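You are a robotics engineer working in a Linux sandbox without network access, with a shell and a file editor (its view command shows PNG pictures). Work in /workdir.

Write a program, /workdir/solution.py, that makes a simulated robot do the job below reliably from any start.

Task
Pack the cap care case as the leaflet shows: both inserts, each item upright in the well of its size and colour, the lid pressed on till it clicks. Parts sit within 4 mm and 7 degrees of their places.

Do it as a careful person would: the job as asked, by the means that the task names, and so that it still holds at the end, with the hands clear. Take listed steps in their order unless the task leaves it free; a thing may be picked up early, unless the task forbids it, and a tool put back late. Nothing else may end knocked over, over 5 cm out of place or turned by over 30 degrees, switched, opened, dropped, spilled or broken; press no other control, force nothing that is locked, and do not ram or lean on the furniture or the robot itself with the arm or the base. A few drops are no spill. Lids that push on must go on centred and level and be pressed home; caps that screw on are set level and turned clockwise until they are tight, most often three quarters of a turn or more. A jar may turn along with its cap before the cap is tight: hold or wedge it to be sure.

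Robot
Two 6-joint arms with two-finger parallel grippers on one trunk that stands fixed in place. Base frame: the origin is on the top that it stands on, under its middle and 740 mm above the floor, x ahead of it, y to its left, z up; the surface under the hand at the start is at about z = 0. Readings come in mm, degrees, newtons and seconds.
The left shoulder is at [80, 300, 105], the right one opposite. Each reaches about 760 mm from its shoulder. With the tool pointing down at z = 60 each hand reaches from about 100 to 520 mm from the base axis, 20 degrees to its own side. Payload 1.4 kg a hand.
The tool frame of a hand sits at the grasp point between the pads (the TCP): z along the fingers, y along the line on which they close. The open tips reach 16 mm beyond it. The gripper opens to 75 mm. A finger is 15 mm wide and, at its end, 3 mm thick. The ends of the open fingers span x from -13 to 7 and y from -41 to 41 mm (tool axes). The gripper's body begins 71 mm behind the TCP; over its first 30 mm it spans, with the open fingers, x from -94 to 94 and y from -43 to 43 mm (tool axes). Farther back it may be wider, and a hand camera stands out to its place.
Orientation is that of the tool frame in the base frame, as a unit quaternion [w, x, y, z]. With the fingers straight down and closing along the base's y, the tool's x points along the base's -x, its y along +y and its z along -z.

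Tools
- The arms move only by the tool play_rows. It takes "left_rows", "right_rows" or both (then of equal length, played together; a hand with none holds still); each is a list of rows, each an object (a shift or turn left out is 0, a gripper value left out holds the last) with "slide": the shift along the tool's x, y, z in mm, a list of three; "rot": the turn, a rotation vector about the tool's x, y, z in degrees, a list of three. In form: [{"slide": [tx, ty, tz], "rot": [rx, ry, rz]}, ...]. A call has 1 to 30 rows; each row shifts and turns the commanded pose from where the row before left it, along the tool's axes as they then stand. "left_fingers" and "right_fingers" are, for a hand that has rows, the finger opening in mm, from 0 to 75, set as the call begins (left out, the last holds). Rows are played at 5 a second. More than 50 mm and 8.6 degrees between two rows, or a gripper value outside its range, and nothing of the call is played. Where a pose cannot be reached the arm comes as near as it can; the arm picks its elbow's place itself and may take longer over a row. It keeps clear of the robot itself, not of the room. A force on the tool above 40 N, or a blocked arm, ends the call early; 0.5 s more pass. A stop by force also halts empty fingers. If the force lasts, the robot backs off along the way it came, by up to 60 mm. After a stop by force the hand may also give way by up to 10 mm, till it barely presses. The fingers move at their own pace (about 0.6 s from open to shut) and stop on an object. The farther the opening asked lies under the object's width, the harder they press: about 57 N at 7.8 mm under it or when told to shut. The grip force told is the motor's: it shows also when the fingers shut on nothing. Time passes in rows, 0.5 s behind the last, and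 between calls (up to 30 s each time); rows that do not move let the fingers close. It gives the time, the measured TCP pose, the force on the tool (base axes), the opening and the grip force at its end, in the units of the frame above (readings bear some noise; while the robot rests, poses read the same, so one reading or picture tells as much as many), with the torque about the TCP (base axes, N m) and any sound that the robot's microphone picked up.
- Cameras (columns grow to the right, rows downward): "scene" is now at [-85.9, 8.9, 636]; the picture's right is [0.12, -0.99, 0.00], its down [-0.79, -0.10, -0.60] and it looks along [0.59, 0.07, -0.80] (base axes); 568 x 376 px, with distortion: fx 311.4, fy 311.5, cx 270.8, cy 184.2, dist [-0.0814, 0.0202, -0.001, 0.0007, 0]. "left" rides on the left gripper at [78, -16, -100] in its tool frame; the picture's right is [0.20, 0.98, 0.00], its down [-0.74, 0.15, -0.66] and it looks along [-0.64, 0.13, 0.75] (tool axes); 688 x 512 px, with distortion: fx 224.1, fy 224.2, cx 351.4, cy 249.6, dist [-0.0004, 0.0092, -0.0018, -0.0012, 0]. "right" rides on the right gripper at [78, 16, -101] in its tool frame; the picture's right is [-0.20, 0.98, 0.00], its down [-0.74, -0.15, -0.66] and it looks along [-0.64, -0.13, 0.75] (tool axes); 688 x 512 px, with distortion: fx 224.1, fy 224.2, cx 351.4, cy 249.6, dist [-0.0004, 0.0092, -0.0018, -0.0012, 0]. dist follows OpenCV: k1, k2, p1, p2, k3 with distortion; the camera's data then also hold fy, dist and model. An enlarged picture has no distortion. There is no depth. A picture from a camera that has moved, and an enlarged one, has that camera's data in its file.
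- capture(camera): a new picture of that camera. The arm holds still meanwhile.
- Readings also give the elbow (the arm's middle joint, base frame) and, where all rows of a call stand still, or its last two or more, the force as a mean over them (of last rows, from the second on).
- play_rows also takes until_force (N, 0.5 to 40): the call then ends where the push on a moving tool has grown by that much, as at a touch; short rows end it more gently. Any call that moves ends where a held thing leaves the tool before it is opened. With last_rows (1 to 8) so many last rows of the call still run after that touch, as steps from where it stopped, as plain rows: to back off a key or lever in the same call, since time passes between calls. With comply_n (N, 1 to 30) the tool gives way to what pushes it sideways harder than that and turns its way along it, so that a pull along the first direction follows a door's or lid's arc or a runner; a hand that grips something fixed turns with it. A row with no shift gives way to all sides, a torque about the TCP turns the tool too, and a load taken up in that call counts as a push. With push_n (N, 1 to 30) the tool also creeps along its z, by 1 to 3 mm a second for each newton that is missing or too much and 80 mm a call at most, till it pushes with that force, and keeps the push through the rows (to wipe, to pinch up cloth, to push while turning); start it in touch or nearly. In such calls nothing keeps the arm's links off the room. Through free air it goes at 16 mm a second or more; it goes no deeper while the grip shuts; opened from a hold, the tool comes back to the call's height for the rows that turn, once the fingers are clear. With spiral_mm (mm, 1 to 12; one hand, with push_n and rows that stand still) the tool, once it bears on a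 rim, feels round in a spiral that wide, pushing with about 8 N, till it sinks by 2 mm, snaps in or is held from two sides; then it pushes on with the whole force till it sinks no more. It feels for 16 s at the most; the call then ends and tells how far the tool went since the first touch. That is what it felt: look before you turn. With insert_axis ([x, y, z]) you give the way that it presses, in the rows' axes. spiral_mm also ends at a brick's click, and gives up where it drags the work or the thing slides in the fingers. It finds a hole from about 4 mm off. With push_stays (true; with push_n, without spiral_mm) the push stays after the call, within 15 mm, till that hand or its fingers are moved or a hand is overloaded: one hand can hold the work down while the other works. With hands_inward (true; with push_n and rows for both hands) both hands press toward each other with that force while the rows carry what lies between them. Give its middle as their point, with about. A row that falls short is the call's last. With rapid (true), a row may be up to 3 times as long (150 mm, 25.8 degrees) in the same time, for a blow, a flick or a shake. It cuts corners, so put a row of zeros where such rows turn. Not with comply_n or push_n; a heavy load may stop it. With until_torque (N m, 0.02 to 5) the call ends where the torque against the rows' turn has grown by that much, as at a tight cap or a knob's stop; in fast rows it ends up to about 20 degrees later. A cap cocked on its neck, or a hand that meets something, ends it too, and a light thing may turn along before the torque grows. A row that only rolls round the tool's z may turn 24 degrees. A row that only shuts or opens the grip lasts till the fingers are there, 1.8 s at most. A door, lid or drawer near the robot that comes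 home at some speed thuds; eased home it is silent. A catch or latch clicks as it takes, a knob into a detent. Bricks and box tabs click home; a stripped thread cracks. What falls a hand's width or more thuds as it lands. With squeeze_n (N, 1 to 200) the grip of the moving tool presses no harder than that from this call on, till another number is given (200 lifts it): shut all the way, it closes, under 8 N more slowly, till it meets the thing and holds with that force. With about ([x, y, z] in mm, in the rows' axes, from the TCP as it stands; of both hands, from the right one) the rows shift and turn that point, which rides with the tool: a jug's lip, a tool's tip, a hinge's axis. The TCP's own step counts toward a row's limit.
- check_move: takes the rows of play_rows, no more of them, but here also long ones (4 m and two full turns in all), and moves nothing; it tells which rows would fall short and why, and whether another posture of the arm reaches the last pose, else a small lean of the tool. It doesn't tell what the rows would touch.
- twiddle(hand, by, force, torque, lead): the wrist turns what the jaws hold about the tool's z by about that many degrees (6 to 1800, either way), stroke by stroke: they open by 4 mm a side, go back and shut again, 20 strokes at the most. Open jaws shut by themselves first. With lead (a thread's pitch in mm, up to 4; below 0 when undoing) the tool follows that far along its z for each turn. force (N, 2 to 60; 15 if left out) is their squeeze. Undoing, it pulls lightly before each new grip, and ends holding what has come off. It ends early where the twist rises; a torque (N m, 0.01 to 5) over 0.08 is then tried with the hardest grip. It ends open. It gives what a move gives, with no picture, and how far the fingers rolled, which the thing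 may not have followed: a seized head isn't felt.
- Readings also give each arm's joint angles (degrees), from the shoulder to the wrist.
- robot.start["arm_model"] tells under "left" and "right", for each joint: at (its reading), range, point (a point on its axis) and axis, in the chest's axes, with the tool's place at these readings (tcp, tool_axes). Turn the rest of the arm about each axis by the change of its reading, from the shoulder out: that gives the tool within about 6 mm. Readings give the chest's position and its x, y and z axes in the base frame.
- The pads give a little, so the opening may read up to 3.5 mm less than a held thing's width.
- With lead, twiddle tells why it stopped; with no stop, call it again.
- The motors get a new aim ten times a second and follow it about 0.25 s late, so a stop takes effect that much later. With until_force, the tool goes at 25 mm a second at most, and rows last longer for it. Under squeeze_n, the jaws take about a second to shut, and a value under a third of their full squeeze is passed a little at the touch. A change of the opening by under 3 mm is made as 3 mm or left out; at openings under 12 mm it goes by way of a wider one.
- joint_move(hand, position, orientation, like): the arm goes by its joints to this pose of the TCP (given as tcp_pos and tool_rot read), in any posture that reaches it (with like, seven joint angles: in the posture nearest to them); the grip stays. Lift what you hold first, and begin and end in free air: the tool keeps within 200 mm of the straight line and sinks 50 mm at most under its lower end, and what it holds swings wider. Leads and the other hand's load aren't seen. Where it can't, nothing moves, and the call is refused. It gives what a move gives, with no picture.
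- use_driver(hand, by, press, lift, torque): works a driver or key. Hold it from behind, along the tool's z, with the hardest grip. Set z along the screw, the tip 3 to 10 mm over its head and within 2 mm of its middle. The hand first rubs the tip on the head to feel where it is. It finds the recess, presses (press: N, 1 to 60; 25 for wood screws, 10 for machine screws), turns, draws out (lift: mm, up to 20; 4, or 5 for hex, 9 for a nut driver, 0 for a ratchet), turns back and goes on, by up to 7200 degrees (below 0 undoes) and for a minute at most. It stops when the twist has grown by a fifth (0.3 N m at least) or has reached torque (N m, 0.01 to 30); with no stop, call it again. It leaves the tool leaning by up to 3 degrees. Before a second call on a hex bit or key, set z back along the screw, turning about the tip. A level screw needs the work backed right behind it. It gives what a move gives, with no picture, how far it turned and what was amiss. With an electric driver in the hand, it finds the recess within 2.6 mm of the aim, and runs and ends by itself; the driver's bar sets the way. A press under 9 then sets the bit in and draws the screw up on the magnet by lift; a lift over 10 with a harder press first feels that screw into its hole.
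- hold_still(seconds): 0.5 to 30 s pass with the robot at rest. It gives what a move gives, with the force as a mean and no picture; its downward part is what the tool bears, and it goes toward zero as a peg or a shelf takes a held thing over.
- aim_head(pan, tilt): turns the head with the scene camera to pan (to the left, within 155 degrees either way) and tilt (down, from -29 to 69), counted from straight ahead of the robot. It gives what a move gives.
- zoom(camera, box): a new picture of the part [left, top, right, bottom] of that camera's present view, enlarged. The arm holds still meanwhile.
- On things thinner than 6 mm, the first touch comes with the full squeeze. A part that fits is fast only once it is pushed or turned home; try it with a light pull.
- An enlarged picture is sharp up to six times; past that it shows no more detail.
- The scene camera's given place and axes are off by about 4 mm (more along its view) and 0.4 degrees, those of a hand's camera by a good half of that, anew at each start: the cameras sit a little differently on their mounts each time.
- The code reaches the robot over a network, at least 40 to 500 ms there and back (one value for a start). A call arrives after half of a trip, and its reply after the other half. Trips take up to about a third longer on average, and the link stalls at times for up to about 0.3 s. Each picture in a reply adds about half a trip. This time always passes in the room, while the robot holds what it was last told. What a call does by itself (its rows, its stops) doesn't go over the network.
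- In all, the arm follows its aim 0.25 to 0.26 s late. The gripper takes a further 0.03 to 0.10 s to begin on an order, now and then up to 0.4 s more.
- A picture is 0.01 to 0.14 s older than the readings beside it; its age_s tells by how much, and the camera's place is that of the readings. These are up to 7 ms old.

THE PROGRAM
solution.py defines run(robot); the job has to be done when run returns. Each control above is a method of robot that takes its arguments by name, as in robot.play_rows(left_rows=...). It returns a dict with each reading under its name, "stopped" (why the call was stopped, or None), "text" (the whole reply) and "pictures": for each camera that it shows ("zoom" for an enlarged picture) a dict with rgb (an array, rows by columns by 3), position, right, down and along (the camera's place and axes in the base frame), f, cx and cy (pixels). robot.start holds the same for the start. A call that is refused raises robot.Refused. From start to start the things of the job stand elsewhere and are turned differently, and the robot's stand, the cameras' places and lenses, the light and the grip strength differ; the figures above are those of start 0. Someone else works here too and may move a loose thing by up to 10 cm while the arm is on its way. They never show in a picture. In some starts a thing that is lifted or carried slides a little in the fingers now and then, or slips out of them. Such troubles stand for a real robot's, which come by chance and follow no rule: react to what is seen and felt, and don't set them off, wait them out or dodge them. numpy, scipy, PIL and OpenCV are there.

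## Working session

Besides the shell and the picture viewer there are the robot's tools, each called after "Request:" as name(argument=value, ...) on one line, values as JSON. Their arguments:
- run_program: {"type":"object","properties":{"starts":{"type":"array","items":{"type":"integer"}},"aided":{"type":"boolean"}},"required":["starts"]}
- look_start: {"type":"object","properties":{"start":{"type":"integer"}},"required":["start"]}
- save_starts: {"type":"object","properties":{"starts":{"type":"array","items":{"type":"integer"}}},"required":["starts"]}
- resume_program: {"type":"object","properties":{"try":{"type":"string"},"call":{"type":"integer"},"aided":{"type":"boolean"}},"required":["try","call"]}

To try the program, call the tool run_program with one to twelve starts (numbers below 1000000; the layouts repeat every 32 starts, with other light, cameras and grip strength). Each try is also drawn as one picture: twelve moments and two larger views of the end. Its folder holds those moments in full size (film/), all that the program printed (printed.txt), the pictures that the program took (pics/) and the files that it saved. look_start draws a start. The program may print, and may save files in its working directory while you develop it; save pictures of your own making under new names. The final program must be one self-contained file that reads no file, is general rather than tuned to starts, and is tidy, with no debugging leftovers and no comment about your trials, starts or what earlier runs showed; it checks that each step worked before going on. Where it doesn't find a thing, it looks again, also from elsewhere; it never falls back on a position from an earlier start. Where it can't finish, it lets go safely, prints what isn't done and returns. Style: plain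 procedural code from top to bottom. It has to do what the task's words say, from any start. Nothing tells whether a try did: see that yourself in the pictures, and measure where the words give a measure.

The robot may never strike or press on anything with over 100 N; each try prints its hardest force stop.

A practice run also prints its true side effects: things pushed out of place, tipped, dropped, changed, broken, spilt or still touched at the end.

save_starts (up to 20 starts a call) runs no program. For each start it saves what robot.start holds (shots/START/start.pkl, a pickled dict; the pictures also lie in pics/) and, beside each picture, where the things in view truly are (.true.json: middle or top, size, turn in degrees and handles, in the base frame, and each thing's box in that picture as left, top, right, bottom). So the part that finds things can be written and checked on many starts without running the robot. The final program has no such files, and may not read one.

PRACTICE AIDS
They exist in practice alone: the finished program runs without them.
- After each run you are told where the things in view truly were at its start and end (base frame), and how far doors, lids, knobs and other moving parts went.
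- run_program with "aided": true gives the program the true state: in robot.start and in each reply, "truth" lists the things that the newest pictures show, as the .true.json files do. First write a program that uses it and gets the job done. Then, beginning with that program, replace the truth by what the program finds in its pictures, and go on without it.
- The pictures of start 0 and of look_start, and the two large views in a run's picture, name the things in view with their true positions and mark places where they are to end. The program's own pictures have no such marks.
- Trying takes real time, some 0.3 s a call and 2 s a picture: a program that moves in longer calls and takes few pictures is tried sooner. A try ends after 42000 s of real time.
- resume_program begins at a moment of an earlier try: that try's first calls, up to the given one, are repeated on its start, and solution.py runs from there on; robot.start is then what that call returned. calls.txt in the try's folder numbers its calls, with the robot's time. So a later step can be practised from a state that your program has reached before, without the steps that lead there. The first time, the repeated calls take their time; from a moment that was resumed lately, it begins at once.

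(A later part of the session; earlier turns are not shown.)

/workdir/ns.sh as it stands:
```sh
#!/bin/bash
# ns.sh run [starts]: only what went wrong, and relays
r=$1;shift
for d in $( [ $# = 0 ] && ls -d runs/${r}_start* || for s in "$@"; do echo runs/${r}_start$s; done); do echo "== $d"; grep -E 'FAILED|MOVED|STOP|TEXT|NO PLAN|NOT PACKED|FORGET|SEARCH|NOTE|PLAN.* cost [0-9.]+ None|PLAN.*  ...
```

Request:
run_program(starts=[71,74,89,94,96,100,101,102], aided=true)

```text
start 71: the program ran to its end; ended at 913 s after 486 calls; force stops 0; side effects: none; picture: runs/039_start71/film.png
truly, at the start (base frame, mm): care case middle [235.0, 140.0, 16.0], turned -90.0 degrees; grey insert middle [410.0, -175.0, 21.0], turned -90.0 degrees; wash bottle middle [372.0, 223.0, 39.0], turned -163.0 degrees; rinse bottle middle [338.0, 352.0, 39.0], turned 157.0 degrees; proofer bottle middle [122.0, 505.0, 39.0], turned 160.0 degrees; wax jar middle [231.0, 365.0, 22.0], turned -122.0 degrees; paste jar middle [385.0, 286.0, 22.0], turned 120.0 degrees; balm jar middle [236.0, 517.0, 22.0], turned -163.0 degrees; green insert middle [428.0, -350.0, 21.0], turned -93.0 degrees; red fabric pen middle [267.0, -117.0, 44.0], turned -94.0 degrees; black fabric pen middle [264.0, -162.0, 44.0], turned -94.0 degrees; purple fabric pen middle [261.0, -207.0, 44.0], turned -94.0 degrees; teal fabric pen middle [259.0, -252.0, 44.0], turned -94.0 degrees; suede eraser middle [390.0, -18.0, 22.0], turned -47.0 degrees; sweatband tape middle [-9.0, -231.0, 21.0], turned 159.0 degrees; felt brush middle [133.0, -77.0, 22.0], turned 78.0 degrees
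truly, at the end (base frame, mm): care case middle [235.0, 140.0, 16.0], turned -90.0 degrees; grey insert middle [236.0, 215.0, 27.0], turned -90.0 degrees; wash bottle middle [174.0, 257.0, 45.0], turned -134.0 degrees; rinse bottle middle [235.0, 257.0, 45.0], turned 96.0 degrees; proofer bottle middle [297.0, 257.0, 45.0], turned 70.0 degrees; wax jar middle [174.0, 173.0, 28.0], turned -167.0 degrees; paste jar middle [235.0, 173.0, 28.0], turned 74.0 degrees; balm jar middle [297.0, 173.0, 28.0], turned 137.0 degrees; green insert middle [235.0, 65.0, 27.0], turned -90.0 degrees; red fabric pen middle [267.0, -117.0, 44.0], turned -94.0 degrees; black fabric pen middle [264.0, -162.0, 44.0], turned -94.0 degrees; purple fabric pen middle [261.0, -207.0, 44.0], turned -94.0 degrees; teal fabric pen middle [259.0, -252.0, 44.0], turned -94.0 degrees; suede eraser middle [173.0, 64.0, 28.0], turned -90.0 degrees; sweatband tape middle [-9.0, -231.0, 21.0], turned 159.0 degrees; felt brush middle [173.0, 14.0, 28.0], turned 90.0 degrees
missing []
Not done: sweatband tape, teal fabric pen, purple fabric pen, black fabric pen, red fabric pen, closing the lid
486

start 74: the program ran to its end; ended at 1039 s after 654 calls; force stops 0; side effects: none; picture: runs/039_start74/film.png
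truly, at the start (base frame, mm): care case middle [377.0, 152.0, 16.0], turned 103.0 degrees; grey insert middle [565.0, -138.0, 21.0], turned -89.0 degrees; wash bottle middle [139.0, 95.0, 39.0], turned -80.0 degrees; rinse bottle middle [434.0, 375.0, 39.0], turned 35.0 degrees; proofer bottle middle [253.0, 533.0, 39.0], turned -20.0 degrees; wax jar middle [142.0, 157.0, 22.0], turned 70.0 degrees; paste jar middle [189.0, 337.0, 22.0], turned 92.0 degrees; balm jar middle [354.0, 518.0, 22.0], turned -67.0 degrees; green insert middle [546.0, -335.0, 21.0], turned -83.0 degrees; red fabric pen middle [292.0, -119.0, 44.0], turned -73.0 degrees; black fabric pen middle [305.0, -162.0, 44.0], turned -73.0 degrees; purple fabric pen middle [319.0, -205.0, 44.0], turned -73.0 degrees; teal fabric pen middle [332.0, -248.0, 44.0], turned -73.0 degrees; suede eraser middle [192.0, 61.0, 22.0], turned 63.0 degrees; sweatband tape middle [140.0, -17.0, 21.0], turned -163.0 degrees; felt brush middle [227.0, -243.0, 22.0], turned -180.0 degrees
truly, at the end (base frame, mm): care case middle [377.0, 152.0, 16.0], turned 103.0 degrees; grey insert middle [394.0, 80.0, 27.0], turned 103.0 degrees; wash bottle middle [464.0, 54.0, 45.0], turned -52.0 degrees; rinse bottle middle [404.0, 40.0, 45.0], turned -12.0 degrees; proofer bottle middle [344.0, 25.0, 45.0], turned -111.0 degrees; wax jar middle [444.0, 135.0, 28.0], turned 69.0 degrees; paste jar middle [385.0, 121.0, 28.0], turned 0.0 degrees; balm jar middle [325.0, 107.0, 28.0], turned -129.0 degrees; green insert middle [360.0, 225.0, 27.0], turned 103.0 degrees; red fabric pen middle [438.0, 192.0, 46.0], turned -30.0 degrees; black fabric pen middle [393.0, 182.0, 46.0], turned -30.0 degrees; purple fabric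 pen middle [350.0, 171.0, 46.0], turned -29.0 degrees; teal fabric pen middle [305.0, 161.0, 46.0], turned -30.0 degrees; suede eraser middle [419.0, 239.0, 28.0], turned 103.0 degrees; sweatband tape middle [301.0, 212.0, 27.0], turned -105.0 degrees; felt brush middle [409.0, 289.0, 28.0], turned -77.0 degrees
missing []
The case is packed and its lid has clicked home.
654

start 89: the program ran to its end; ended at 846 s after 514 calls; force stops 0; side effects: none; picture: runs/039_start89/film.png
truly, at the start (base frame, mm): care case middle [343.0, -254.0, 16.0], turned -89.0 degrees; grey insert middle [558.0, -587.0, 21.0], turned -92.0 degrees; wash bottle middle [181.0, -106.0, 39.0], turned 156.0 degrees; rinse bottle middle [242.0, -41.0, 39.0], turned -122.0 degrees; proofer bottle middle [257.0, 245.0, 39.0], turned -140.0 degrees; wax jar middle [158.0, 219.0, 22.0], turned -97.0 degrees; paste jar middle [177.0, -201.0, 22.0], turned 132.0 degrees; balm jar middle [131.0, -9.0, 22.0], turned -122.0 degrees; green insert middle [510.0, -750.0, 21.0], turned -90.0 degrees; red fabric pen middle [360.0, -468.0, 44.0], turned -94.0 degrees; black fabric pen middle [357.0, -513.0, 44.0], turned -94.0 degrees; purple fabric pen middle [355.0, -558.0, 44.0], turned -94.0 degrees; teal fabric pen middle [352.0, -603.0, 44.0], turned -94.0 degrees; suede eraser middle [229.0, -715.0, 22.0], turned -13.0 degrees; sweatband tape middle [490.0, -333.0, 21.0], turned -165.0 degrees; felt brush middle [128.0, -477.0, 22.0], turned -15.0 degrees
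truly, at the end (base frame, mm): care case middle [343.0, -254.0, 16.0], turned -89.0 degrees; grey insert middle [342.0, -179.0, 27.0], turned -89.0 degrees; wash bottle middle [279.0, -139.0, 45.0], turned 129.0 degrees; rinse bottle middle [340.0, -138.0, 45.0], turned -151.0 degrees; proofer bottle middle [403.0, -135.0, 45.0], turned 176.0 degrees; wax jar middle [282.0, -222.0, 28.0], turned 159.0 degrees; paste jar middle [344.0, -221.0, 28.0], turned -166.0 degrees; balm jar middle [404.0, -220.0, 28.0], turned 179.0 degrees; green insert middle [345.0, -329.0, 27.0], turned -89.0 degrees; red fabric pen middle [360.0, -468.0, 44.0], turned -94.0 degrees; black fabric pen middle [357.0, -513.0, 44.0], turned -94.0 degrees; purple fabric pen middle [355.0, -558.0, 44.0], turned -94.0 degrees; teal fabric pen middle [352.0, -603.0, 44.0], turned -94.0 degrees; suede eraser middle [283.0, -329.0, 28.0], turned 91.0 degrees; sweatband tape middle [407.0, -328.0, 27.0], turned -164.0 degrees; felt brush middle [284.0, -381.0, 28.0], turned 90.0 degrees
missing ['lint refill']
Not done: lint refill, teal fabric pen, purple fabric pen, black fabric pen, red fabric pen, closing the lid
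514

start 94: the program ran to its end; ended at 1013 s after 703 calls; force stops 0; side effects: none; picture: runs/039_start94/film.png
truly, at the start (base frame, mm): care case middle [393.0, 138.0, 16.0], turned 81.0 degrees; grey insert middle [563.0, -171.0, 21.0], turned -98.0 degrees; wash bottle middle [222.0, 281.0, 39.0], turned -88.0 degrees; rinse bottle middle [301.0, 598.0, 39.0], turned 91.0 degrees; proofer bottle middle [228.0, 563.0, 39.0], turned -122.0 degrees; wax jar middle [193.0, 134.0, 22.0], turned 39.0 degrees; balm jar middle [253.0, 454.0, 22.0], turned 29.0 degrees; green insert middle [617.0, -346.0, 21.0], turned -92.0 degrees; red fabric pen middle [394.0, -118.0, 44.0], turned -86.0 degrees; black fabric pen middle [398.0, -162.0, 44.0], turned -86.0 degrees; purple fabric pen middle [401.0, -207.0, 44.0], turned -86.0 degrees; teal fabric pen middle [405.0, -252.0, 44.0], turned -86.0 degrees; suede eraser middle [264.0, -256.0, 22.0], turned 178.0 degrees; sweatband tape middle [310.0, -173.0, 21.0], turned 30.0 degrees; felt brush middle [469.0, -383.0, 22.0], turned -92.0 degrees; stain soap middle [461.0, -295.0, 22.0], turned -2.0 degrees
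truly, at the end (base frame, mm): care case middle [393.0, 138.0, 16.0], turned 81.0 degrees; grey insert middle [382.0, 65.0, 27.0], turned 81.0 degrees; wash bottle middle [436.0, 13.0, 45.0], turned -157.0 degrees; rinse bottle middle [375.0, 22.0, 45.0], turned 7.0 degrees; proofer bottle middle [315.0, 32.0, 45.0], turned 139.0 degrees; wax jar middle [449.0, 98.0, 28.0], turned 60.0 degrees; paste jar middle [389.0, 106.0, 28.0], turned 117.0 degrees; balm jar middle [329.0, 116.0, 28.0], turned -40.0 degrees; green insert middle [403.0, 212.0, 27.0], turned 81.0 degrees; red fabric pen middle [463.0, 152.0, 46.0], turned -65.0 degrees; black fabric pen middle [419.0, 157.0, 46.0], turned -64.0 degrees; purple fabric pen middle [374.0, 165.0, 46.0], turned -49.0 degrees; teal fabric pen middle [328.0, 172.0, 46.0], turned -34.0 degrees; suede eraser middle [465.0, 203.0, 28.0], turned -99.0 degrees; sweatband tape middle [344.0, 221.0, 27.0], turned 76.0 degrees; felt brush middle [472.0, 254.0, 28.0], turned 81.0 degrees
missing []
The case is packed and its lid has clicked home.
703

start 96: the program ran to its end; ended at 751 s after 541 calls; force stops 0; side effects: none; picture: runs/039_start96/film.png
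truly, at the start (base frame, mm): care case middle [349.0, 182.0, 16.0], turned -91.0 degrees; grey insert middle [533.0, -165.0, 21.0], turned -93.0 degrees; wash bottle middle [171.0, 244.0, 39.0], turned 99.0 degrees; rinse bottle middle [493.0, 334.0, 39.0], turned -136.0 degrees; proofer bottle middle [239.0, 504.0, 39.0], turned -73.0 degrees; wax jar middle [324.0, 600.0, 22.0], turned 83.0 degrees; balm jar middle [329.0, 396.0, 22.0], turned 19.0 degrees; green insert middle [548.0, -349.0, 21.0], turned -90.0 degrees; red fabric pen middle [342.0, -100.0, 44.0], turned -79.0 degrees; black fabric pen middle [351.0, -144.0, 44.0], turned -79.0 degrees; purple fabric pen middle [360.0, -188.0, 44.0], turned -79.0 degrees; teal fabric pen middle [369.0, -232.0, 44.0], turned -79.0 degrees; suede eraser middle [154.0, 67.0, 22.0], turned -112.0 degrees; sweatband tape middle [150.0, -108.0, 21.0], turned 87.0 degrees; felt brush middle [188.0, -297.0, 22.0], turned 178.0 degrees; stain soap middle [142.0, -205.0, 22.0], turned 37.0 degrees
truly, at the end (base frame, mm): care case middle [349.0, 182.0, 16.0], turned -91.0 degrees; grey insert middle [350.0, 257.0, 27.0], turned -91.0 degrees; wash bottle middle [290.0, 299.0, 45.0], turned 98.0 degrees; rinse bottle middle [350.0, 298.0, 45.0], turned -137.0 degrees; proofer bottle middle [411.0, 297.0, 45.0], turned -119.0 degrees; wax jar middle [289.0, 215.0, 28.0], turned 22.0 degrees; paste jar middle [350.0, 214.0, 28.0], turned -100.0 degrees; balm jar middle [411.0, 212.0, 28.0], turned -12.0 degrees; green insert middle [348.0, 108.0, 27.0], turned -90.0 degrees; red fabric pen middle [279.0, 159.0, 46.0], turned -50.0 degrees; black fabric pen middle [325.0, 159.0, 46.0], turned -49.0 degrees; purple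 fabric pen middle [371.0, 158.0, 46.0], turned -49.0 degrees; teal fabric pen middle [416.0, 159.0, 46.0], turned -34.0 degrees; suede eraser middle [286.0, 109.0, 28.0], turned -90.0 degrees; sweatband tape middle [410.0, 107.0, 27.0], turned 131.0 degrees; felt brush middle [287.0, 58.0, 28.0], turned 90.0 degrees
missing []
The case is packed and its lid has clicked home.
541

start 100: the program ran to its end; ended at 733 s after 549 calls; force stops 0; side effects: none; picture: runs/039_start100/film.png
truly, at the start (base frame, mm): care case middle [335.0, 140.0, 16.0], turned -90.0 degrees; grey insert middle [518.0, -176.0, 21.0], turned -86.0 degrees; wash bottle middle [182.0, 242.0, 39.0], turned -116.0 degrees; rinse bottle middle [343.0, 567.0, 39.0], turned -52.0 degrees; proofer bottle middle [180.0, 581.0, 39.0], turned -92.0 degrees; wax jar middle [131.0, 119.0, 22.0], turned 80.0 degrees; paste jar middle [309.0, 438.0, 22.0], turned 143.0 degrees; balm jar middle [487.0, 188.0, 22.0], turned 87.0 degrees; green insert middle [517.0, -344.0, 21.0], turned -91.0 degrees; red fabric pen middle [315.0, -94.0, 44.0], turned -68.0 degrees; black fabric pen middle [332.0, -136.0, 44.0], turned -68.0 degrees; purple fabric pen middle [348.0, -178.0, 44.0], turned -68.0 degrees; teal fabric pen middle [365.0, -219.0, 44.0], turned -68.0 degrees; suede eraser middle [196.0, -69.0, 22.0], turned 103.0 degrees; sweatband tape middle [483.0, 75.0, 21.0], turned -112.0 degrees; felt brush middle [128.0, -153.0, 22.0], turned 25.0 degrees
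truly, at the end (base frame, mm): care case middle [335.0, 140.0, 16.0], turned -90.0 degrees; grey insert middle [335.0, 215.0, 27.0], turned -90.0 degrees; wash bottle middle [274.0, 257.0, 45.0], turned -146.0 degrees; rinse bottle middle [334.0, 257.0, 45.0], turned -98.0 degrees; proofer bottle middle [396.0, 257.0, 45.0], turned -153.0 degrees; wax jar middle [273.0, 173.0, 28.0], turned 109.0 degrees; paste jar middle [334.0, 173.0, 28.0], turned 69.0 degrees; balm jar middle [397.0, 173.0, 28.0], turned 86.0 degrees; green insert middle [334.0, 66.0, 27.0], turned -90.0 degrees; red fabric pen middle [266.0, 117.0, 46.0], turned -39.0 degrees; black fabric pen middle [310.0, 117.0, 46.0], turned -39.0 degrees; purple fabric pen middle [356.0, 118.0, 46.0], turned -39.0 degrees; teal fabric pen middle [402.0, 118.0, 46.0], turned -38.0 degrees; suede eraser middle [273.0, 67.0, 28.0], turned 91.0 degrees; sweatband tape middle [395.0, 65.0, 27.0], turned -97.0 degrees; felt brush middle [273.0, 16.0, 28.0], turned 90.0 degrees
missing []
The case is packed and its lid has clicked home.
549

start 101: the program ran to its end; ended at 953 s after 535 calls; force stops 0; side effects: none; picture: runs/039_start101/film.png
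truly, at the start (base frame, mm): care case middle [328.0, 34.0, 16.0], turned -97.0 degrees; grey insert middle [596.0, -262.0, 21.0], turned -93.0 degrees; wash bottle middle [215.0, 326.0, 39.0], turned -62.0 degrees; rinse bottle middle [374.0, 276.0, 39.0], turned 28.0 degrees; proofer bottle middle [137.0, 233.0, 39.0], turned -68.0 degrees; wax jar middle [170.0, -25.0, 22.0], turned 106.0 degrees; paste jar middle [339.0, 529.0, 22.0], turned -23.0 degrees; balm jar middle [461.0, 250.0, 22.0], turned -93.0 degrees; green insert middle [593.0, -441.0, 21.0], turned -89.0 degrees; red fabric pen middle [319.0, -182.0, 44.0], turned -83.0 degrees; black fabric pen middle [324.0, -227.0, 44.0], turned -83.0 degrees; purple fabric pen middle [330.0, -271.0, 44.0], turned -83.0 degrees; teal fabric pen middle [335.0, -316.0, 44.0], turned -83.0 degrees; suede eraser middle [449.0, -312.0, 22.0], turned -74.0 degrees; sweatband tape middle [361.0, -409.0, 21.0], turned -37.0 degrees; felt brush middle [452.0, -190.0, 22.0], turned -101.0 degrees
truly, at the end (base frame, mm): care case middle [328.0, 34.0, 16.0], turned -97.0 degrees; grey insert middle [338.0, 107.0, 27.0], turned -97.0 degrees; wash bottle middle [284.0, 157.0, 45.0], turned -100.0 degrees; rinse bottle middle [345.0, 148.0, 45.0], turned 5.0 degrees; proofer bottle middle [405.0, 142.0, 45.0], turned -76.0 degrees; wax jar middle [273.0, 73.0, 28.0], turned 129.0 degrees; paste jar middle [332.0, 65.0, 28.0], turned -121.0 degrees; balm jar middle [394.0, 58.0, 28.0], turned -101.0 degrees; green insert middle [318.0, -40.0, 27.0], turned -97.0 degrees; red fabric pen middle [256.0, 19.0, 46.0], turned -47.0 degrees; black fabric pen middle [301.0, 13.0, 46.0], turned -47.0 degrees; purple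 fabric pen middle [346.0, 8.0, 46.0], turned -45.0 degrees; teal fabric pen middle [392.0, 1.0, 46.0], turned -45.0 degrees; suede eraser middle [257.0, -33.0, 28.0], turned -97.0 degrees; sweatband tape middle [379.0, -48.0, 27.0], turned -14.0 degrees; felt brush middle [251.0, -84.0, 28.0], turned -97.0 degrees
missing []
The case is packed and its lid has clicked home.
535

start 102: the program ran to its end; ended at 903 s after 590 calls; force stops 0; side effects: none; picture: runs/039_start102/film.png
truly, at the start (base frame, mm): care case middle [342.0, 121.0, 16.0], turned -89.0 degrees; grey insert middle [557.0, -151.0, 21.0], turned -94.0 degrees; wash bottle middle [373.0, 320.0, 39.0], turned 90.0 degrees; rinse bottle middle [395.0, 438.0, 39.0], turned -6.0 degrees; proofer bottle middle [173.0, 470.0, 39.0], turned -75.0 degrees; wax jar middle [308.0, 343.0, 22.0], turned -71.0 degrees; paste jar middle [353.0, 597.0, 22.0], turned -105.0 degrees; balm jar middle [232.0, 329.0, 22.0], turned -120.0 degrees; green insert middle [507.0, -338.0, 21.0], turned -90.0 degrees; red fabric pen middle [372.0, -92.0, 44.0], turned -77.0 degrees; black fabric pen middle [382.0, -135.0, 44.0], turned -77.0 degrees; purple fabric pen middle [393.0, -179.0, 44.0], turned -77.0 degrees; teal fabric pen middle [403.0, -223.0, 44.0], turned -77.0 degrees; suede eraser middle [157.0, -10.0, 22.0], turned 34.0 degrees; sweatband tape middle [164.0, 77.0, 21.0], turned 118.0 degrees; felt brush middle [287.0, -367.0, 22.0], turned -178.0 degrees
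truly, at the end (base frame, mm): care case middle [342.0, 121.0, 16.0], turned -89.0 degrees; grey insert middle [340.0, 195.0, 27.0], turned -89.0 degrees; wash bottle middle [278.0, 237.0, 45.0], turned 75.0 degrees; rinse bottle middle [340.0, 236.0, 45.0], turned -36.0 degrees; proofer bottle middle [401.0, 238.0, 45.0], turned -133.0 degrees; wax jar middle [280.0, 152.0, 28.0], turned -99.0 degrees; paste jar middle [341.0, 153.0, 28.0], turned 164.0 degrees; balm jar middle [401.0, 154.0, 28.0], turned -166.0 degrees; green insert middle [343.0, 47.0, 27.0], turned -89.0 degrees; red fabric pen middle [273.0, 96.0, 46.0], turned -46.0 degrees; black fabric pen middle [318.0, 97.0, 46.0], turned -46.0 degrees; purple fabric pen middle [364.0, 99.0, 46.0], turned -46.0 degrees; teal fabric pen middle [410.0, 99.0, 46.0], turned -45.0 degrees; suede eraser middle [281.0, 46.0, 28.0], turned 91.0 degrees; sweatband tape middle [404.0, 47.0, 27.0], turned 160.0 degrees; felt brush middle [282.0, -5.0, 28.0], turned -89.0 degrees
missing []
The case is packed and its lid has clicked home.
590
```

```bash
cd /workdir; H=45 W=170 ./ns.sh 039 71 89
```

```text
== runs/039_start71
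[62] CHECK FAILED right care case 0.00/0.1 0.00/0.1 
[66] CHECK FAILED right care case 0.00/0.1 0.00/0.1 
[70] CHECK FAILED right care case 0.00/0 0.00/0 
[74] CHECK FAILED right care case 0.00/0 0.00/0 
[78] CHECK FAILED right care case 0.00/0 0.00/0 
[82] CHECK FAILED right care case 0.00/0.1 0.00/0.1 
[233] PUT FAILED ([236, 259, 68], 142, 1) [233.1 257.1 33.9]
[233] PLAN rinse bottle left held tilt 7 lean 0 w 30 cost 0 grey insert [-42.1 0. -0. ] 0s ([236, 259, 68], 142, 1) [233.1 257.1 33.9]
[278] PUT FAILED ([237, 258, 55], 126, 1) [234.8 257.3 20.9]
[278] PLAN rinse bottle left held tilt 7 lean 0 w 30 cost 0 grey insert [-42.1 -0. -0. ] 0s ([237, 258, 55], 126, 1) [234.8 257.3 20.9]
[321] PUT FAILED ([237, 256, 55], 111, 1) [234.6 255.7 20.7]
[321] PLAN rinse bottle left held tilt 7 lean 0 w 30 cost 0.1 grey insert [-42.1 0. -0. ] 0s ([237, 256, 55], 111, 1) [234.6 255.7 20.7]
[323] PUT FAILED ([239, 258, 71], 155, 1) [238.9 257.6 32.1]
[323] PLAN rinse bottle left held tilt 7 lean 0 w 30 cost 0.1 grey insert [-42.1 0. -0. ] 0s ([239, 258, 71], 155, 1) [238.9 257.6 32.1]
[407] PLAN sweatband tape left tilt -38 lean 0 w 40 cost 6.7 green insert [ 0.3 61.1 0. ] 3s ([-9, -231, 21], 159, 0) [ -8.9 -229.8 -0. ]
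[409] TEXT left hand out of reach, approached as far as the arm can: row 2 (row 2: the arm would meet the robot's body; short by 6 mm and 2 degrees)
[409] TRAVEL FAILED left [112.9 56.6 39.7 74.8 129.3 -99.9] [107.7 34. 63.8 71.1 104.7 -97.1]
[409] TAKE FAILED 56.5 ([-9, -231, 21], 159, 0) [ 21.5 -64.9 -67.6 -3.5 -23.7 -8.4]
[409] PLAN sweatband tape left tilt -38 lean 0 w 40 cost 9.4 green insert [ 0.3 61.1 0. ] 3s ([-9, -231, 21], 159, 0) [ -8.9 -229.8 -0. ]
[410] TEXT left hand out of reach, approached as far as the arm can: row 1 (row 1: the arm would meet the robot's body; short by 6 mm and 1 degrees)
[410] TRAVEL FAILED left [112.9 56.7 39.7 74.8 129.4 -99.8] [107.9 34.3 63.3 71.1 105. -97. ]
[410] TAKE FAILED 56.5 ([-9, -231, 21], 159, 0) [ 21.6 -63.2 -67.5 -3.6 -23.4 -8.4]
[410] PLAN sweatband tape left tilt -38 lean 0 w 40 cost 11.9 green insert [ 0.3 61.1 0. ] 3s ([-9, -231, 21], 159, 0) [ -8.9 -229.8 -0. ]
[411] TEXT left hand out of reach, approached as far as the arm can: row 1 (row 1: the arm would meet the robot's body; short by 5 mm and 2 degrees)
[411] TRAVEL FAILED left [112.9 56.7 39.7 74.8 129.4 -99.8] [107.9 34.4 63.3 71.1 105. -97. ]
[411] TAKE FAILED 56.5 ([-9, -231, 21], 159, 0) [ 21.6 -63.1 -67.5 -3.6 -23.4 -8.4]
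[411] PLAN sweatband tape left tilt 50 lean 0 w 40 cost 11.5  [ 50. 620. 0.] 5s ([-9, -231, 21], 159, 0) [ -8.9 -229.8 -0. ]
[412] TEXT left hand out of reach, approached as far as the arm can: row 5 (row 5: the arm would meet the robot's body; short by 2 mm and 6 degrees)
[412] TRAVEL FAILED left [105.7 32.8 78.1 26.7 124.9 33.5] [107.8 34.6 64.6 66.6 107.2 -83.6]
[412] TAKE FAILED 56.5 ([-9, -231, 21], 159, 0) [-19.5 45. -77.5 33.7 18.9 126.4]
[412] PLAN sweatband tape left tilt -38 lean 0 w 40 cost 14.4 green insert [ 0.3 61.1 0. ] 3s ([-9, -231, 21], 159, 0) [ -8.9 -229.8 -0. ]
[413] TEXT left hand out of reach, approached as far as the arm can: row 1 (row 1: the arm would meet the robot's body; short by 4 mm and 2 degrees)
[413] TRAVEL FAILED left [112.9 56.7 39.7 74.8 129.4 -99.8] [107.8 34.6 64.6 66.5 107.2 -83.6]
[413] TAKE FAILED 56.5 ([-9, -231, 21], 159, 0) [ 24.1 -62.3 -60.1 -3.4 -21.4 -23. ]
[413] PLAN sweatband tape left tilt 50 lean 0 w 40 cost 14  [ 50. 620. 0.] 5s ([-9, -231, 21], 159, 0) [ -8.9 -229.8 -0. ]
[414] TEXT left hand out of reach, approached as far as the arm can: row 1 (row 1: the arm would meet the robot's body; short by 5 mm and 2 degrees)
[414] TRAVEL FAILED left [105.7 32.8 78.1 26.7 124.9 33.5] [107.8 34.6 64.6 66.5 107.2 -83.6]
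[414] TAKE FAILED 56.5 ([-9, -231, 21], 159, 0) [-19.4 45. -77.4 33.7 18.9 126.4]
[414] PLAN sweatband tape left tilt -38 lean 0 w 40 cost 16.9 green insert [ 0.3 61.1 0. ] 3s ([-9, -231, 21], 159, 0) [ -8.9 -229.8 -0. ]
[415] TEXT left hand out of reach, approached as far as the arm can: row 1 (row 1: the arm would meet the robot's body; short by 4 mm and 2 degrees)
[415] TRAVEL FAILED left [112.9 56.7 39.7 74.8 129.4 -99.8] [107.8 34.6 64.7 66.5 107.2 -83.6]
[415] TAKE FAILED 56.5 ([-9, -231, 21], 159, 0) [ 24. -62.4 -60.1 -3.4 -21.4 -23. ]
[415] PLAN sweatband tape left tilt 50 lean 0 w 40 cost 16.5  [ 50. 620. 0.] 5s ([-9, -231, 21], 159, 0) [ -8.9 -229.8 -0. ]
[416] TEXT left hand out of reach, approached as far as the arm can: row 2 (row 2: the arm would meet the robot's body; short by 4 mm and 4 degrees)
[416] TRAVEL FAILED left [105.7 32.8 78.1 26.7 124.9 33.5] [107.8 34.6 64.7 66.5 107.2 -83.6]
== runs/039_start89
[121] PLAN green insert right tilt 50 lean -8 w 12 cost 2.7  [ 50. -680. -0.] 1s ([510, -750, 21], -90, 0) [ 509.4 -749.7 0.1]
[132] TAKE FAILED 11.5 ([501, -739, 38], -90, 6) [-1.2 -0.7 2. -6.8 -4.5 4.6]
[132] PLAN green insert right held tilt 54 lean -0 w 12 cost 0  [ 70. -680. -0.] 1s ([501, -739, 38], -90, 6) [ 496.5 -744.7 14.7]
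[459] SEARCH lint refill 61s  False
[459] NOTE let_go []
[459] NOT PACKED lint refill 
[513] SEARCH lint refill 60s  False
[513] NOTE let_go []
[513] NOT PACKED lint refill 
```

```bash
cd /workdir && H=25 W=150 ./ns.sh 039 74 94 96 100 101 102; grep -h inspect runs/039*/notes.txt | cut -c1-420
```

```text
== runs/039_start74
[57] PLAN green insert right tilt 50 lean 0 w 32 cost 10.4 care case [74.5 0. 6. ] 1s ([546, -335, 21], -83, 0) [ 546.1 -334.7 0.1]
[72] CHECK FAILED right care case 0.00/0.1 0.00/0.1 
[76] CHECK FAILED right care case 0.00/0 0.00/0 
[80] CHECK FAILED right care case 0.00/0 0.00/0 
[84] CHECK FAILED right care case 0.00/0 0.00/0 
[88] CHECK FAILED right care case 0.00/0 0.00/0 
[92] CHECK FAILED right care case 0.00/0 0.00/0 
[96] CHECK FAILED right care case 0.00/0 0.00/0 
[102] CHECK FAILED right care case 0.00/0.1 0.00/0.1 
[106] CHECK FAILED right care case 0.00/0 0.00/0 
[110] CHECK FAILED right care case 0.00/0 0.00/0 
[116] CHECK FAILED right care case 0.00/0 0.00/0.1 
[120] CHECK FAILED right care case 0.00/0 0.00/0 
[124] CHECK FAILED right care case 0.00/0 0.00/0 
[128] CHECK FAILED right care case 0.00/0 0.00/0 
[136] PLAN grey insert right tilt 24 lean 0 w 12 cost 1.1  [ 430. -120. 0.] 1s ([565, -138, 21], -89, 0) [ 565.1 -138.8 0.1]
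[384] CHECK FAILED scene black fabric pen 0.51/0.7 0.37/0.7 
[384] FORGET black fabric pen ([305, -162, 44], -73, 0)
[384] TAKE FAILED 56.3 ([140, -17, 21], -163, 0) [ -2.6 2.4 -44. -0.2 0.2 -0.9]
[387] SEARCH black fabric pen 0s ([305, -162, 44], -73, 0) (array([ 305.2, -162.7, 44. ]), 0)
[394] CHECK FAILED scene black fabric pen 0.50/0.7 0.47/0.7 
[394] FORGET black fabric pen ([305, -162, 44], -73, 0)
[394] TAKE FAILED 56.3 ([140, -17, 21], -163, 0) [-12.8 12.1 -47.4 -0.7 -3.1 -1.8]
[397] SEARCH black fabric pen 0s ([305, -162, 44], -73, 0) (array([ 305.2, -162.6, 44. ]), 0)
[437] PLAN lint refill right tilt -0 lean 0 w 34 cost 0.1  [ 70. -120. 0.] 3s ([170, -295, 30], 167, 0) [ 169.4 -295.2 0. ]
== runs/039_start94
[47] PLAN green insert right tilt 31 lean 0 w 12 cost 0.6  [150. -80. 0.] 1s ([617, -346, 21], -92, 0) [ 614.7 -346.3 0.1]
[110] PLAN grey insert right tilt 24 lean 0 w 12 cost 0.4  [150. -80. 0.] 1s ([563, -171, 21], -98, 0) [ 561.2 -172.3 0. ]
[126] PUT FAILED ([153, -80, 40], -15, 1) [151.9 -80.7 18.2]
[126] PLAN grey insert right held tilt 22 lean 0 w 12 cost 0  [150. -20. 0.] 1s ([153, -80, 40], -15, 1) [151.9 -80.7 18.2]
[144] CHECK FAILED scene black fabric pen 0.29/0.7 0.30/0.7 
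[144] FORGET black fabric pen ([398, -162, 44], -86, 0)
[144] TAKE FAILED 27.6 ([151, -18, 21], 0, 0) [ -7.9 16.3 -42.6 -1.9 -3.2 -2.3]
[147] SEARCH black fabric pen 0s ([398, -162, 44], -86, 0) (array([ 396.5, -163.4, 44. ]), 0)
[152] CHECK FAILED scene black fabric pen 0.28/0.7 0.29/0.7 
[152] FORGET black fabric pen ([398, -162, 44], -86, 0)
[152] TAKE FAILED 27.6 ([151, -18, 21], 0, 0) [ -8.5 11.7 -44.4 -1.7 -2.7 -2.3]
[155] SEARCH black fabric pen 0s ([398, -162, 44], -86, 0) (array([ 396.5, -163.5, 44. ]), 0)
[323] PLAN stain soap right tilt -0 lean 0 w 22 cost 0.6  [130. -60. 0.] 1s ([461, -295, 22], -2, 0) [ 459.4 -295.7 -0. ]
[339] CHECK FAILED scene stain soap - - 
[372] PLAN felt brush right tilt 24 lean 0 w 22 cost 2.5  [110. 100. 0.] 1s ([469, -383, 22], -92, 0) [ 466.9 -383.9 0.1]
[389] CHECK FAILED scene felt brush - - 
[393] CHECK FAILED scene felt brush - - 
[454] TAKE FAILED 16.1 ([263, -254, 45], 178, 0) [ 4.1 -0.3 -3.9 0.3 0. -0.1]
[454] PLAN suede eraser left held tilt 38 lean -0 w 17 cost 0.6 green insert [ 0.3 -61.1 -0. ] 0s ([263, -254, 45], 178, 0) [ 262.9 -260.6 21.8]
[467] MOVED green insert [403, 212, 27] 81 -> [403, 212, 30] 81 tilt 2
[467] PUT FAILED ([445, 208, 55], -100, 27) [437.8 206.8 36.1]
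[467] PLAN suede eraser left held tilt 48 lean -1 w 17 cost 0  [290. 680. -0.] 1s ([445, 208, 55], -100, 27) [437.8 206.8 36.1]
[468] MOVED green insert [403, 212, 30] 81 -> [403, 212, 27] 81 tilt 0
[471] CHECK FAILED scene suede eraser - - 
[475] CHECK FAILED scene suede eraser - - 
== runs/039_start96
[126] CHECK FAILED right care case 0.00/0.1 0.00/0.1 
[497] PLAN case lid left tilt 8 lean 23 w 24 cost 4.9  [350. 580. -0.] 2s  [546.1 553.9 -0.1]
[508] TAKE FAILED 23.7  [-0.7 6.6 0.2 18. -0.3 -3.5]
[508] PLAN case lid left held tilt 8 lean 5 w 25 cost 0.8 care case [-0. -0. 19.] 4s  [537.8 549.6 27.9]
[510] CHECK FAILED left care case 0.53/0.3 0.54/0.3 
== runs/039_start100
[51] PLAN grey insert right tilt 38 lean 0 w 32 cost 4.8 care case [-74.5 0. 6. ] 1s ([518, -176, 21], -86, 0) [ 517.1 -176.4 0.1]
[65] CHECK FAILED right care case 0.00/0.1 0.00/0.1 
[69] CHECK FAILED right care case 0.00/0 0.00/0 
[73] CHECK FAILED right care case 0.00/0 0.00/0 
[77] CHECK FAILED right care case 0.00/0 0.00/0 
[81] CHECK FAILED right care case 0.00/0 0.00/0 
[479] PLAN case lid left tilt 38 lean -8 w 24 cost 2.5  [410. 620. 0.] 2s  [508.4 527.4 -0.1]
== runs/039_start101
[96] CHECK FAILED right care case 0.00/0.1 0.00/0.1 
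[168] CHECK FAILED scene felt brush 0.32/1 0.32/1 
[168] FORGET felt brush ([452, -190, 22], -101, 0)
[168] TAKE FAILED 54 ([170, -25, 22], 106, 0) [ -8.4 4.2 -49. 1.1 -0.6 0. ]
[171] SEARCH felt brush 0s ([452, -190, 22], -101, 0) (array([ 450.7, -189.5, 22. ]), 0)
[176] CHECK FAILED scene felt brush 0.15/1 0.16/1 
[176] FORGET felt brush ([452, -190, 22], -101, 0)
[176] TAKE FAILED 54 ([170, -25, 22], 106, 0) [-14.1 9.9 -50.7 -0.4 -3. -2.4]
[179] SEARCH felt brush 0s ([452, -190, 22], -101, 0) (array([ 450.6, -189.5, 22. ]), 0)
== runs/039_start102
[45] PLAN grey insert right tilt 38 lean 8 w 12 cost 4.3 care case [-74.5 -0. 6. ] 0s ([557, -151, 21], -94, 0) [ 555.9 -151.7 0. ]
[58] TAKE FAILED 11.3 ([545, -156, 39], -94, 7) [ 2.4 2. 1.4 5.5 -1.2 -4.7]
[58] PLAN grey insert right held tilt 39 lean 1 w 12 cost 1.4 care case [74.5 0. 6. ] 3s ([545, -156, 39], -94, 7) [ 543.5 -154. 18.4]
[374] CHECK FAILED scene purple fabric pen 0.12/0.7 0.28/0.7 
[374] FORGET purple fabric pen ([393, -179, 44], -77, 0)
[374] TAKE FAILED 33.9 ([157, -10, 22], 34, 0) [-11.8 16.5 -41.6 0. -0.3 -3.3]
[377] SEARCH purple fabric pen 0s ([393, -179, 44], -77, 0) (array([ 391.7, -178.9, 44. ]), 0)
[382] CHECK FAILED scene purple fabric pen 0.22/0.7 0.23/0.7 
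[382] FORGET purple fabric pen ([393, -179, 44], -77, 0)
[382] TAKE FAILED 33.9 ([157, -10, 22], 34, 0) [-10.3 9.1 -50.6 0.7 -2.9 -1.4]
[385] SEARCH purple fabric pen 0s ([393, -179, 44], -77, 0) (array([ 391.8, -179. , 44. ]), 0)
[536] PLAN case lid left tilt 50 lean -16 w 24 cost 4.8  [230. 700. 0.] 2s  [558.7 622.5 -0.2]
[550] CHECK FAILED left case lid 0.34/0.7 0.51/0.7 0.56/0.7 
[552] CHECK FAILED scene case lid 0.23/0.4 0.41/0.4 0.10/0.2 
[552] PUT FAILED  [245.6 674.1 35.6]
[552] PLAN case lid left held tilt 49 lean -15 w 25 cost 0  [110. 700. 0.] 1s  [245.6 674.1 35.6]
[554] CHECK FAILED left case lid 0.36/0.7 0.48/0.6 0.56/0.7 
[556] PUT FAILED  [209.2 689.2 45.2]
[556] PLAN case lid left held tilt 43 lean -1 w 25 cost 2.7 care case [ 0. -0. 19.] 5s  [209.2 689.2 45.2]
[562] PUT FAILED  [334.7 130.4 43.9]
[562] PLAN case lid left held tilt 44 lean -1 w 24 cost 5.6 care case [ 0. 0. 19.] 0s  [334.7 130.4 43.9]
[479] inspect [('balm ', 0.68, 0.6), ('paste', 0.75, 0.6), ('wax j', 0.68, 0.7), ('proof', 0.81, 0.8), ('rinse', 0.67, 0.8), ('wash ', 0.64, 0.8), ('lint ', 0.82, 0.7), ('stain', 0.78, 0.7), ('felt ', 0.83, 0.6), ('sweat', 0.82, 0.7), ('suede', 0.76, 0.6), ('teal ', 0.7, 0.7), ('purpl', 0.68, 0.7), ('black', 0.66, 0.7), ('red f', 0.69, 0.7)]
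[492] inspect [('balm ', 0.71, 0.6), ('paste', 0.78, 0.6), ('wax j', 0.71, 0.6), ('proof', 0.76, 0.8), ('rinse', 0.68, 0.8), ('wash ', 0.69, 0.8), ('lint ', 0.79, 0.7), ('stain', 0.8, 0.6), ('felt ', 0.84, 0.6), ('sweat', 0.79, 0.7), ('suede', 0.84, 0.6), ('teal ', 0.67, 0.7), ('purpl', 0.68, 0.7), ('black', 0.62, 0.7), ('red f', 0.66, 0.7)]
[536] inspect [('balm ', 0.71, 0.6), ('paste', 0.79, 0.6), ('wax j', 0.72, 0.6), ('proof', 0.76, 0.8), ('rinse', 0.7, 0.7), ('wash ', 0.67, 0.7), ('lint ', 0.79, 0.7), ('stain', 0.86, 0.6), ('felt ', 0.83, 0.6), ('sweat', 0.81, 0.7), ('suede', 0.84, 0.6), ('teal ', 0.73, 0.6), ('purpl', 0.71, 0.7), ('black', 0.6, 0.7), ('red f', 0.7, 0.7)]
[587] inspect [('balm ', 0.74, 0.6), ('paste', 0.77, 0.6), ('wax j', 0.8, 0.6), ('proof', 0.8, 0.8), ('rinse', 0.75, 0.7), ('wash ', 0.78, 0.7), ('lint ', 0.76, 0.7), ('stain', 0.85, 0.6), ('felt ', 0.9, 0.6), ('sweat', 0.81, 0.7), ('suede', 0.79, 0.6), ('teal ', 0.61, 0.7), ('purpl', 0.67, 0.7), ('black', 0.77, 0.7), ('red f', 0.82, 0.6)]
[657] inspect [('balm ', 0.71, 0.6), ('paste', 0.8, 0.6), ('wax j', 0.78, 0.6), ('proof', 0.75, 0.8), ('rinse', 0.74, 0.7), ('wash ', 0.77, 0.7), ('lint ', 0.79, 0.7), ('stain', 0.82, 0.6), ('felt ', 0.59, 0.6), ('sweat', 0.82, 0.7), ('suede', 0.79, 0.6), ('teal ', 0.6, 0.7), ('purpl', 0.7, 0.7), ('black', 0.69, 0.7), ('red f', 0.73, 0.7)]
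[497] inspect [('balm ', 0.75, 0.6), ('paste', 0.78, 0.6), ('wax j', 0.74, 0.6), ('proof', 0.81, 0.7), ('rinse', 0.7, 0.7), ('wash ', 0.67, 0.7), ('lint ', 0.83, 0.7), ('stain', 0.72, 0.6), ('felt ', 0.9, 0.6), ('sweat', 0.78, 0.7), ('suede', 0.78, 0.6), ('teal ', 0.68, 0.6), ('purpl', 0.7, 0.7), ('black', 0.65, 0.7), ('red f', 0.74, 0.7)]
```

```bash
cd /workdir && sed -n '/^\[44[4-9]\]/,/^\[480\]/p' runs/039_start94/notes.txt | sed -E 's/\.0([],) ])/\1/g; s/ +/ /g' | cut -c1-170 | head -50; sed -n '462,470p' runs/039_start94/calls.txt | cut -c1-200
```

```text
[445] doubt 1.7
[447] check left suede eraser 0.74/1 0.82/1 [ 0. -0. 0. 0. 0. 0.] cam 2.3
[448] glide err [ 2.4 -3.4 3.5 -0. 0.2 0. ]
[449] glide err [-3.5 -1.9 -2.6 -0.2 -0.1 0. ]
[450] check left suede eraser 0.71/1 0.72/1 [-0. 0. 0. 0. -0. 0.1] cam 0.5
[451] glide err [ 0.9 -1.7 -0.2 -0. 0.4 0. ]
[453] glide err [-0.1 -0.8 -0.5 -0. 0.2 -0.1]
[454] check left suede eraser 0.71/0.7 0.67/0.7 0.57/0.7 [-0.6 -4.2 0. -0. -0. -0.1] cam 0.2
[454] TAKE FAILED 16.1 ([263, -254, 45], 178, 0) [ 4.1 -0.3 -3.9 0.3 0. -0.1]
[454] PLAN suede eraser left held tilt 38 lean -0 w 17 cost 0.6 green insert [ 0.3 -61.1 -0. ] 0s ([263, -254, 45], 178, 0) [ 262.9 -260.6 21.8]
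[454] doubt 1.6
[456] check left suede eraser 0.73/0.7 0.79/0.7 0.71/0.7 [ 0. -0.1 -0. 0. 0. -0. ] cam 0.0
[456] check left green insert 0.91/0.2 [ 0.1 -0. -0. -0. 0. 0. ] cam 0.8
[457] glide to 25 [-2.8 0.9 30. 0.3 0. -0.2] -> [ 0. -0.6 29. -0. 0.1 0.2] [0.4, 0, -0.6]
[458] check left suede eraser 0.73/0.7 0.78/0.7 [-0.1 1. -1.3 -0.7 0. 1.1] cam 0.0
[458] check left green insert 0.88/0.3 [-0. 0. 0. -0. 0. -0.] cam 0.3
[459] glide to 13 [ 0.4 -0. 27.1 -0.9 0.1 1.3] -> [ 1.1 -0.5 17.1 -0.6 -0.1 -0. ] [-1.7, 1, 0.8]
[460] glide to 13 [ 1.1 -0.5 17.1 -0.6 -0.1 -0. ] -> [ 0.9 -0.9 16.8 -0.5 0.1 -0.1] [-2.4, -1, 2.4]
[461] glide to -1 [ 0.9 -0.9 16.8 -0.5 0.1 -0.1] -> [ -0.8 -12. 8.1 -2.7 0.3 -0.1] [-0.5, 0.8, 4.9]
[462] glide to -1 [ -0.8 -12. 8.1 -2.7 0.3 -0.1] -> [ -1. -13.4 5.8 -2.6 0.1 0.2] [0.9, 0.5, 4.3]
[463] glide to 27 [ -1. -13.4 5.8 -2.6 0.1 0.2] -> [ 1.2 12.2 13.8 3.6 -0.1 0.3] [2.4, -0.5, 4.9]
[464] check left suede eraser 0.41/0.4 0.82/0.6 [-0.2 13.4 9.6 10.8 -0.9 1.5] cam 0.0
[464] check left green insert 0.91/0.3 [-0.1 0.1 -0. 0. -0. -0. ] cam 1.9
[466] check scene suede eraser 0.57/0.5 0.54/0.5 [ 0.3 0.6 -0.1 0.1 -0. -0. ] cam 0.0
[466] check scene green insert 0.83/0.4 [-0.4 0.9 -0.1 -0. -0. -0.1] cam 0.1
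[467] MOVED green insert [403, 212, 27] 81 -> [403, 212, 30] 81 tilt 2
[467] glide to 39 [ 2.2 23. 24.5 14.5 -0.8 1.8] -> [ 1.7 25.6 30.2 15.4 -1. 1.8] [0.5, 0.8, -1.6]
[467] PUT FAILED ([445, 208, 55], -100, 27) [437.8 206.8 36.1]
[467] PLAN suede eraser left held tilt 48 lean -1 w 17 cost 0 None [290. 680. -0.] 1s ([445, 208, 55], -100, 27) [437.8 206.8 36.1]
[467] doubt 2.8
[468] MOVED green insert [403, 212, 30] 81 -> [403, 212, 27] 81 tilt 0
[469] check left suede eraser 0.75/0.8 0.81/0.8 [ 1.1 -1.4 -0.5 -1.4 -1.8 0.8] cam 0.0
[471] CHECK FAILED scene suede eraser - - [0. 0. 0. 0. 0. 0.] cam 0.0
[472] glide to 8 [11.1 6.3 35.8 -0.1 -5.1 0.7] -> [ 0.7 -1.3 7.5 -0. -0.4 0.1] [2.3, 3.1, -0.6]
[473] check left suede eraser 0.82/0.8 [-0. 0.2 0. 0. -0. -0.1] cam 0.0
[475] CHECK FAILED scene suede eraser - - [0. 0. 0. 0. 0. 0.] cam 0.0
[476] glide to -4 [ 0.4 -0.5 7.2 -0.2 -0.3 0.1] -> [ 0.7 -3.8 5.5 -1. -0.1 0. ] [-1, -1.9, 2.3]
[477] glide to -4 [ 0.7 -3.8 5.5 -1. -0.1 0. ] -> [ 0.4 -5.3 4.7 -1.4 0.4 0.2] [-3.9, -7, 5.8]
[478] glide to -2 [ 0.4 -5.3 4.7 -1.4 0.4 0.2] -> [-1.7 -5.7 4.6 -1.4 0.3 0.1] [-2.1, -2.1, 6.2]
[479] glide to -1 [-1.7 -5.7 4.6 -1.4 0.3 0.1] -> [-0.4 -6.1 4.4 -1.5 -0.1 -0.3] [-1.7, -3.8, 5.6]
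[481] glide err [13.8 0.5 5.8 -0.1 2.2 0. ]
[482] check left suede eraser 0.82/1 [-0.2 -2.2 -0. -0. 0. -2.6] cam 1.4
[482] put ([290, 680, 22], -34, 0) [291.3 681.8 -0. ]
[482] PLAN suede eraser left tilt 16 lean 0 w 18 cost 0.1 green insert [ 0.3 -61.1 0. ] 0s ([290, 680, 22], -34, 0) [291.3 681.8 -0. ]
[485] doubt 1.3
[487] check left suede eraser 0.75/1 [-0.6 2.2 -0. 0. -0. -0.2] cam 2.3
[488] glide err [-0.1 -0. 1.5 0.2 0.4 -0.1]
[489] glide err [-0.2 -0.4 -0.3 0. 0.3 0. ]
[490] check left suede eraser 0.78/1 [-0.2 0.8 0. -0. -0. -0.1] cam 1.4
[491] glide err [ 1. -0.6 0.5 0.1 -0.1 0. ]
462 660.8 s play_rows
463 664.2 s play_rows
464 664.3 s zoom
465 665.9 s aim_head
466 666.0 s zoom
467 667.5 s play_rows
468 675.5 s play_rows
469 675.6 s zoom
470 677.2 s aim_head
```

```bash
cd /workdir && sed -n '/^\[18[0-9]\] PLAN rinse/,/^\[240\]/p' runs/039_start71/notes.txt | sed -E 's/\.0([],) ])/\1/g; s/ +/ /g' | cut -c1-150 | head -70; grep -n "PLAN rinse" runs/039_start71/notes.txt | head -1
```

```text
196:[220] PLAN rinse bottle left  tilt 8 lean 0 w 30 cost 0.0 grey insert [-42.1  -0.   -0. ] 1s ([338.0, 352.0, 39.0], 157.0, 0) [338.5 352.3   0.1]
```

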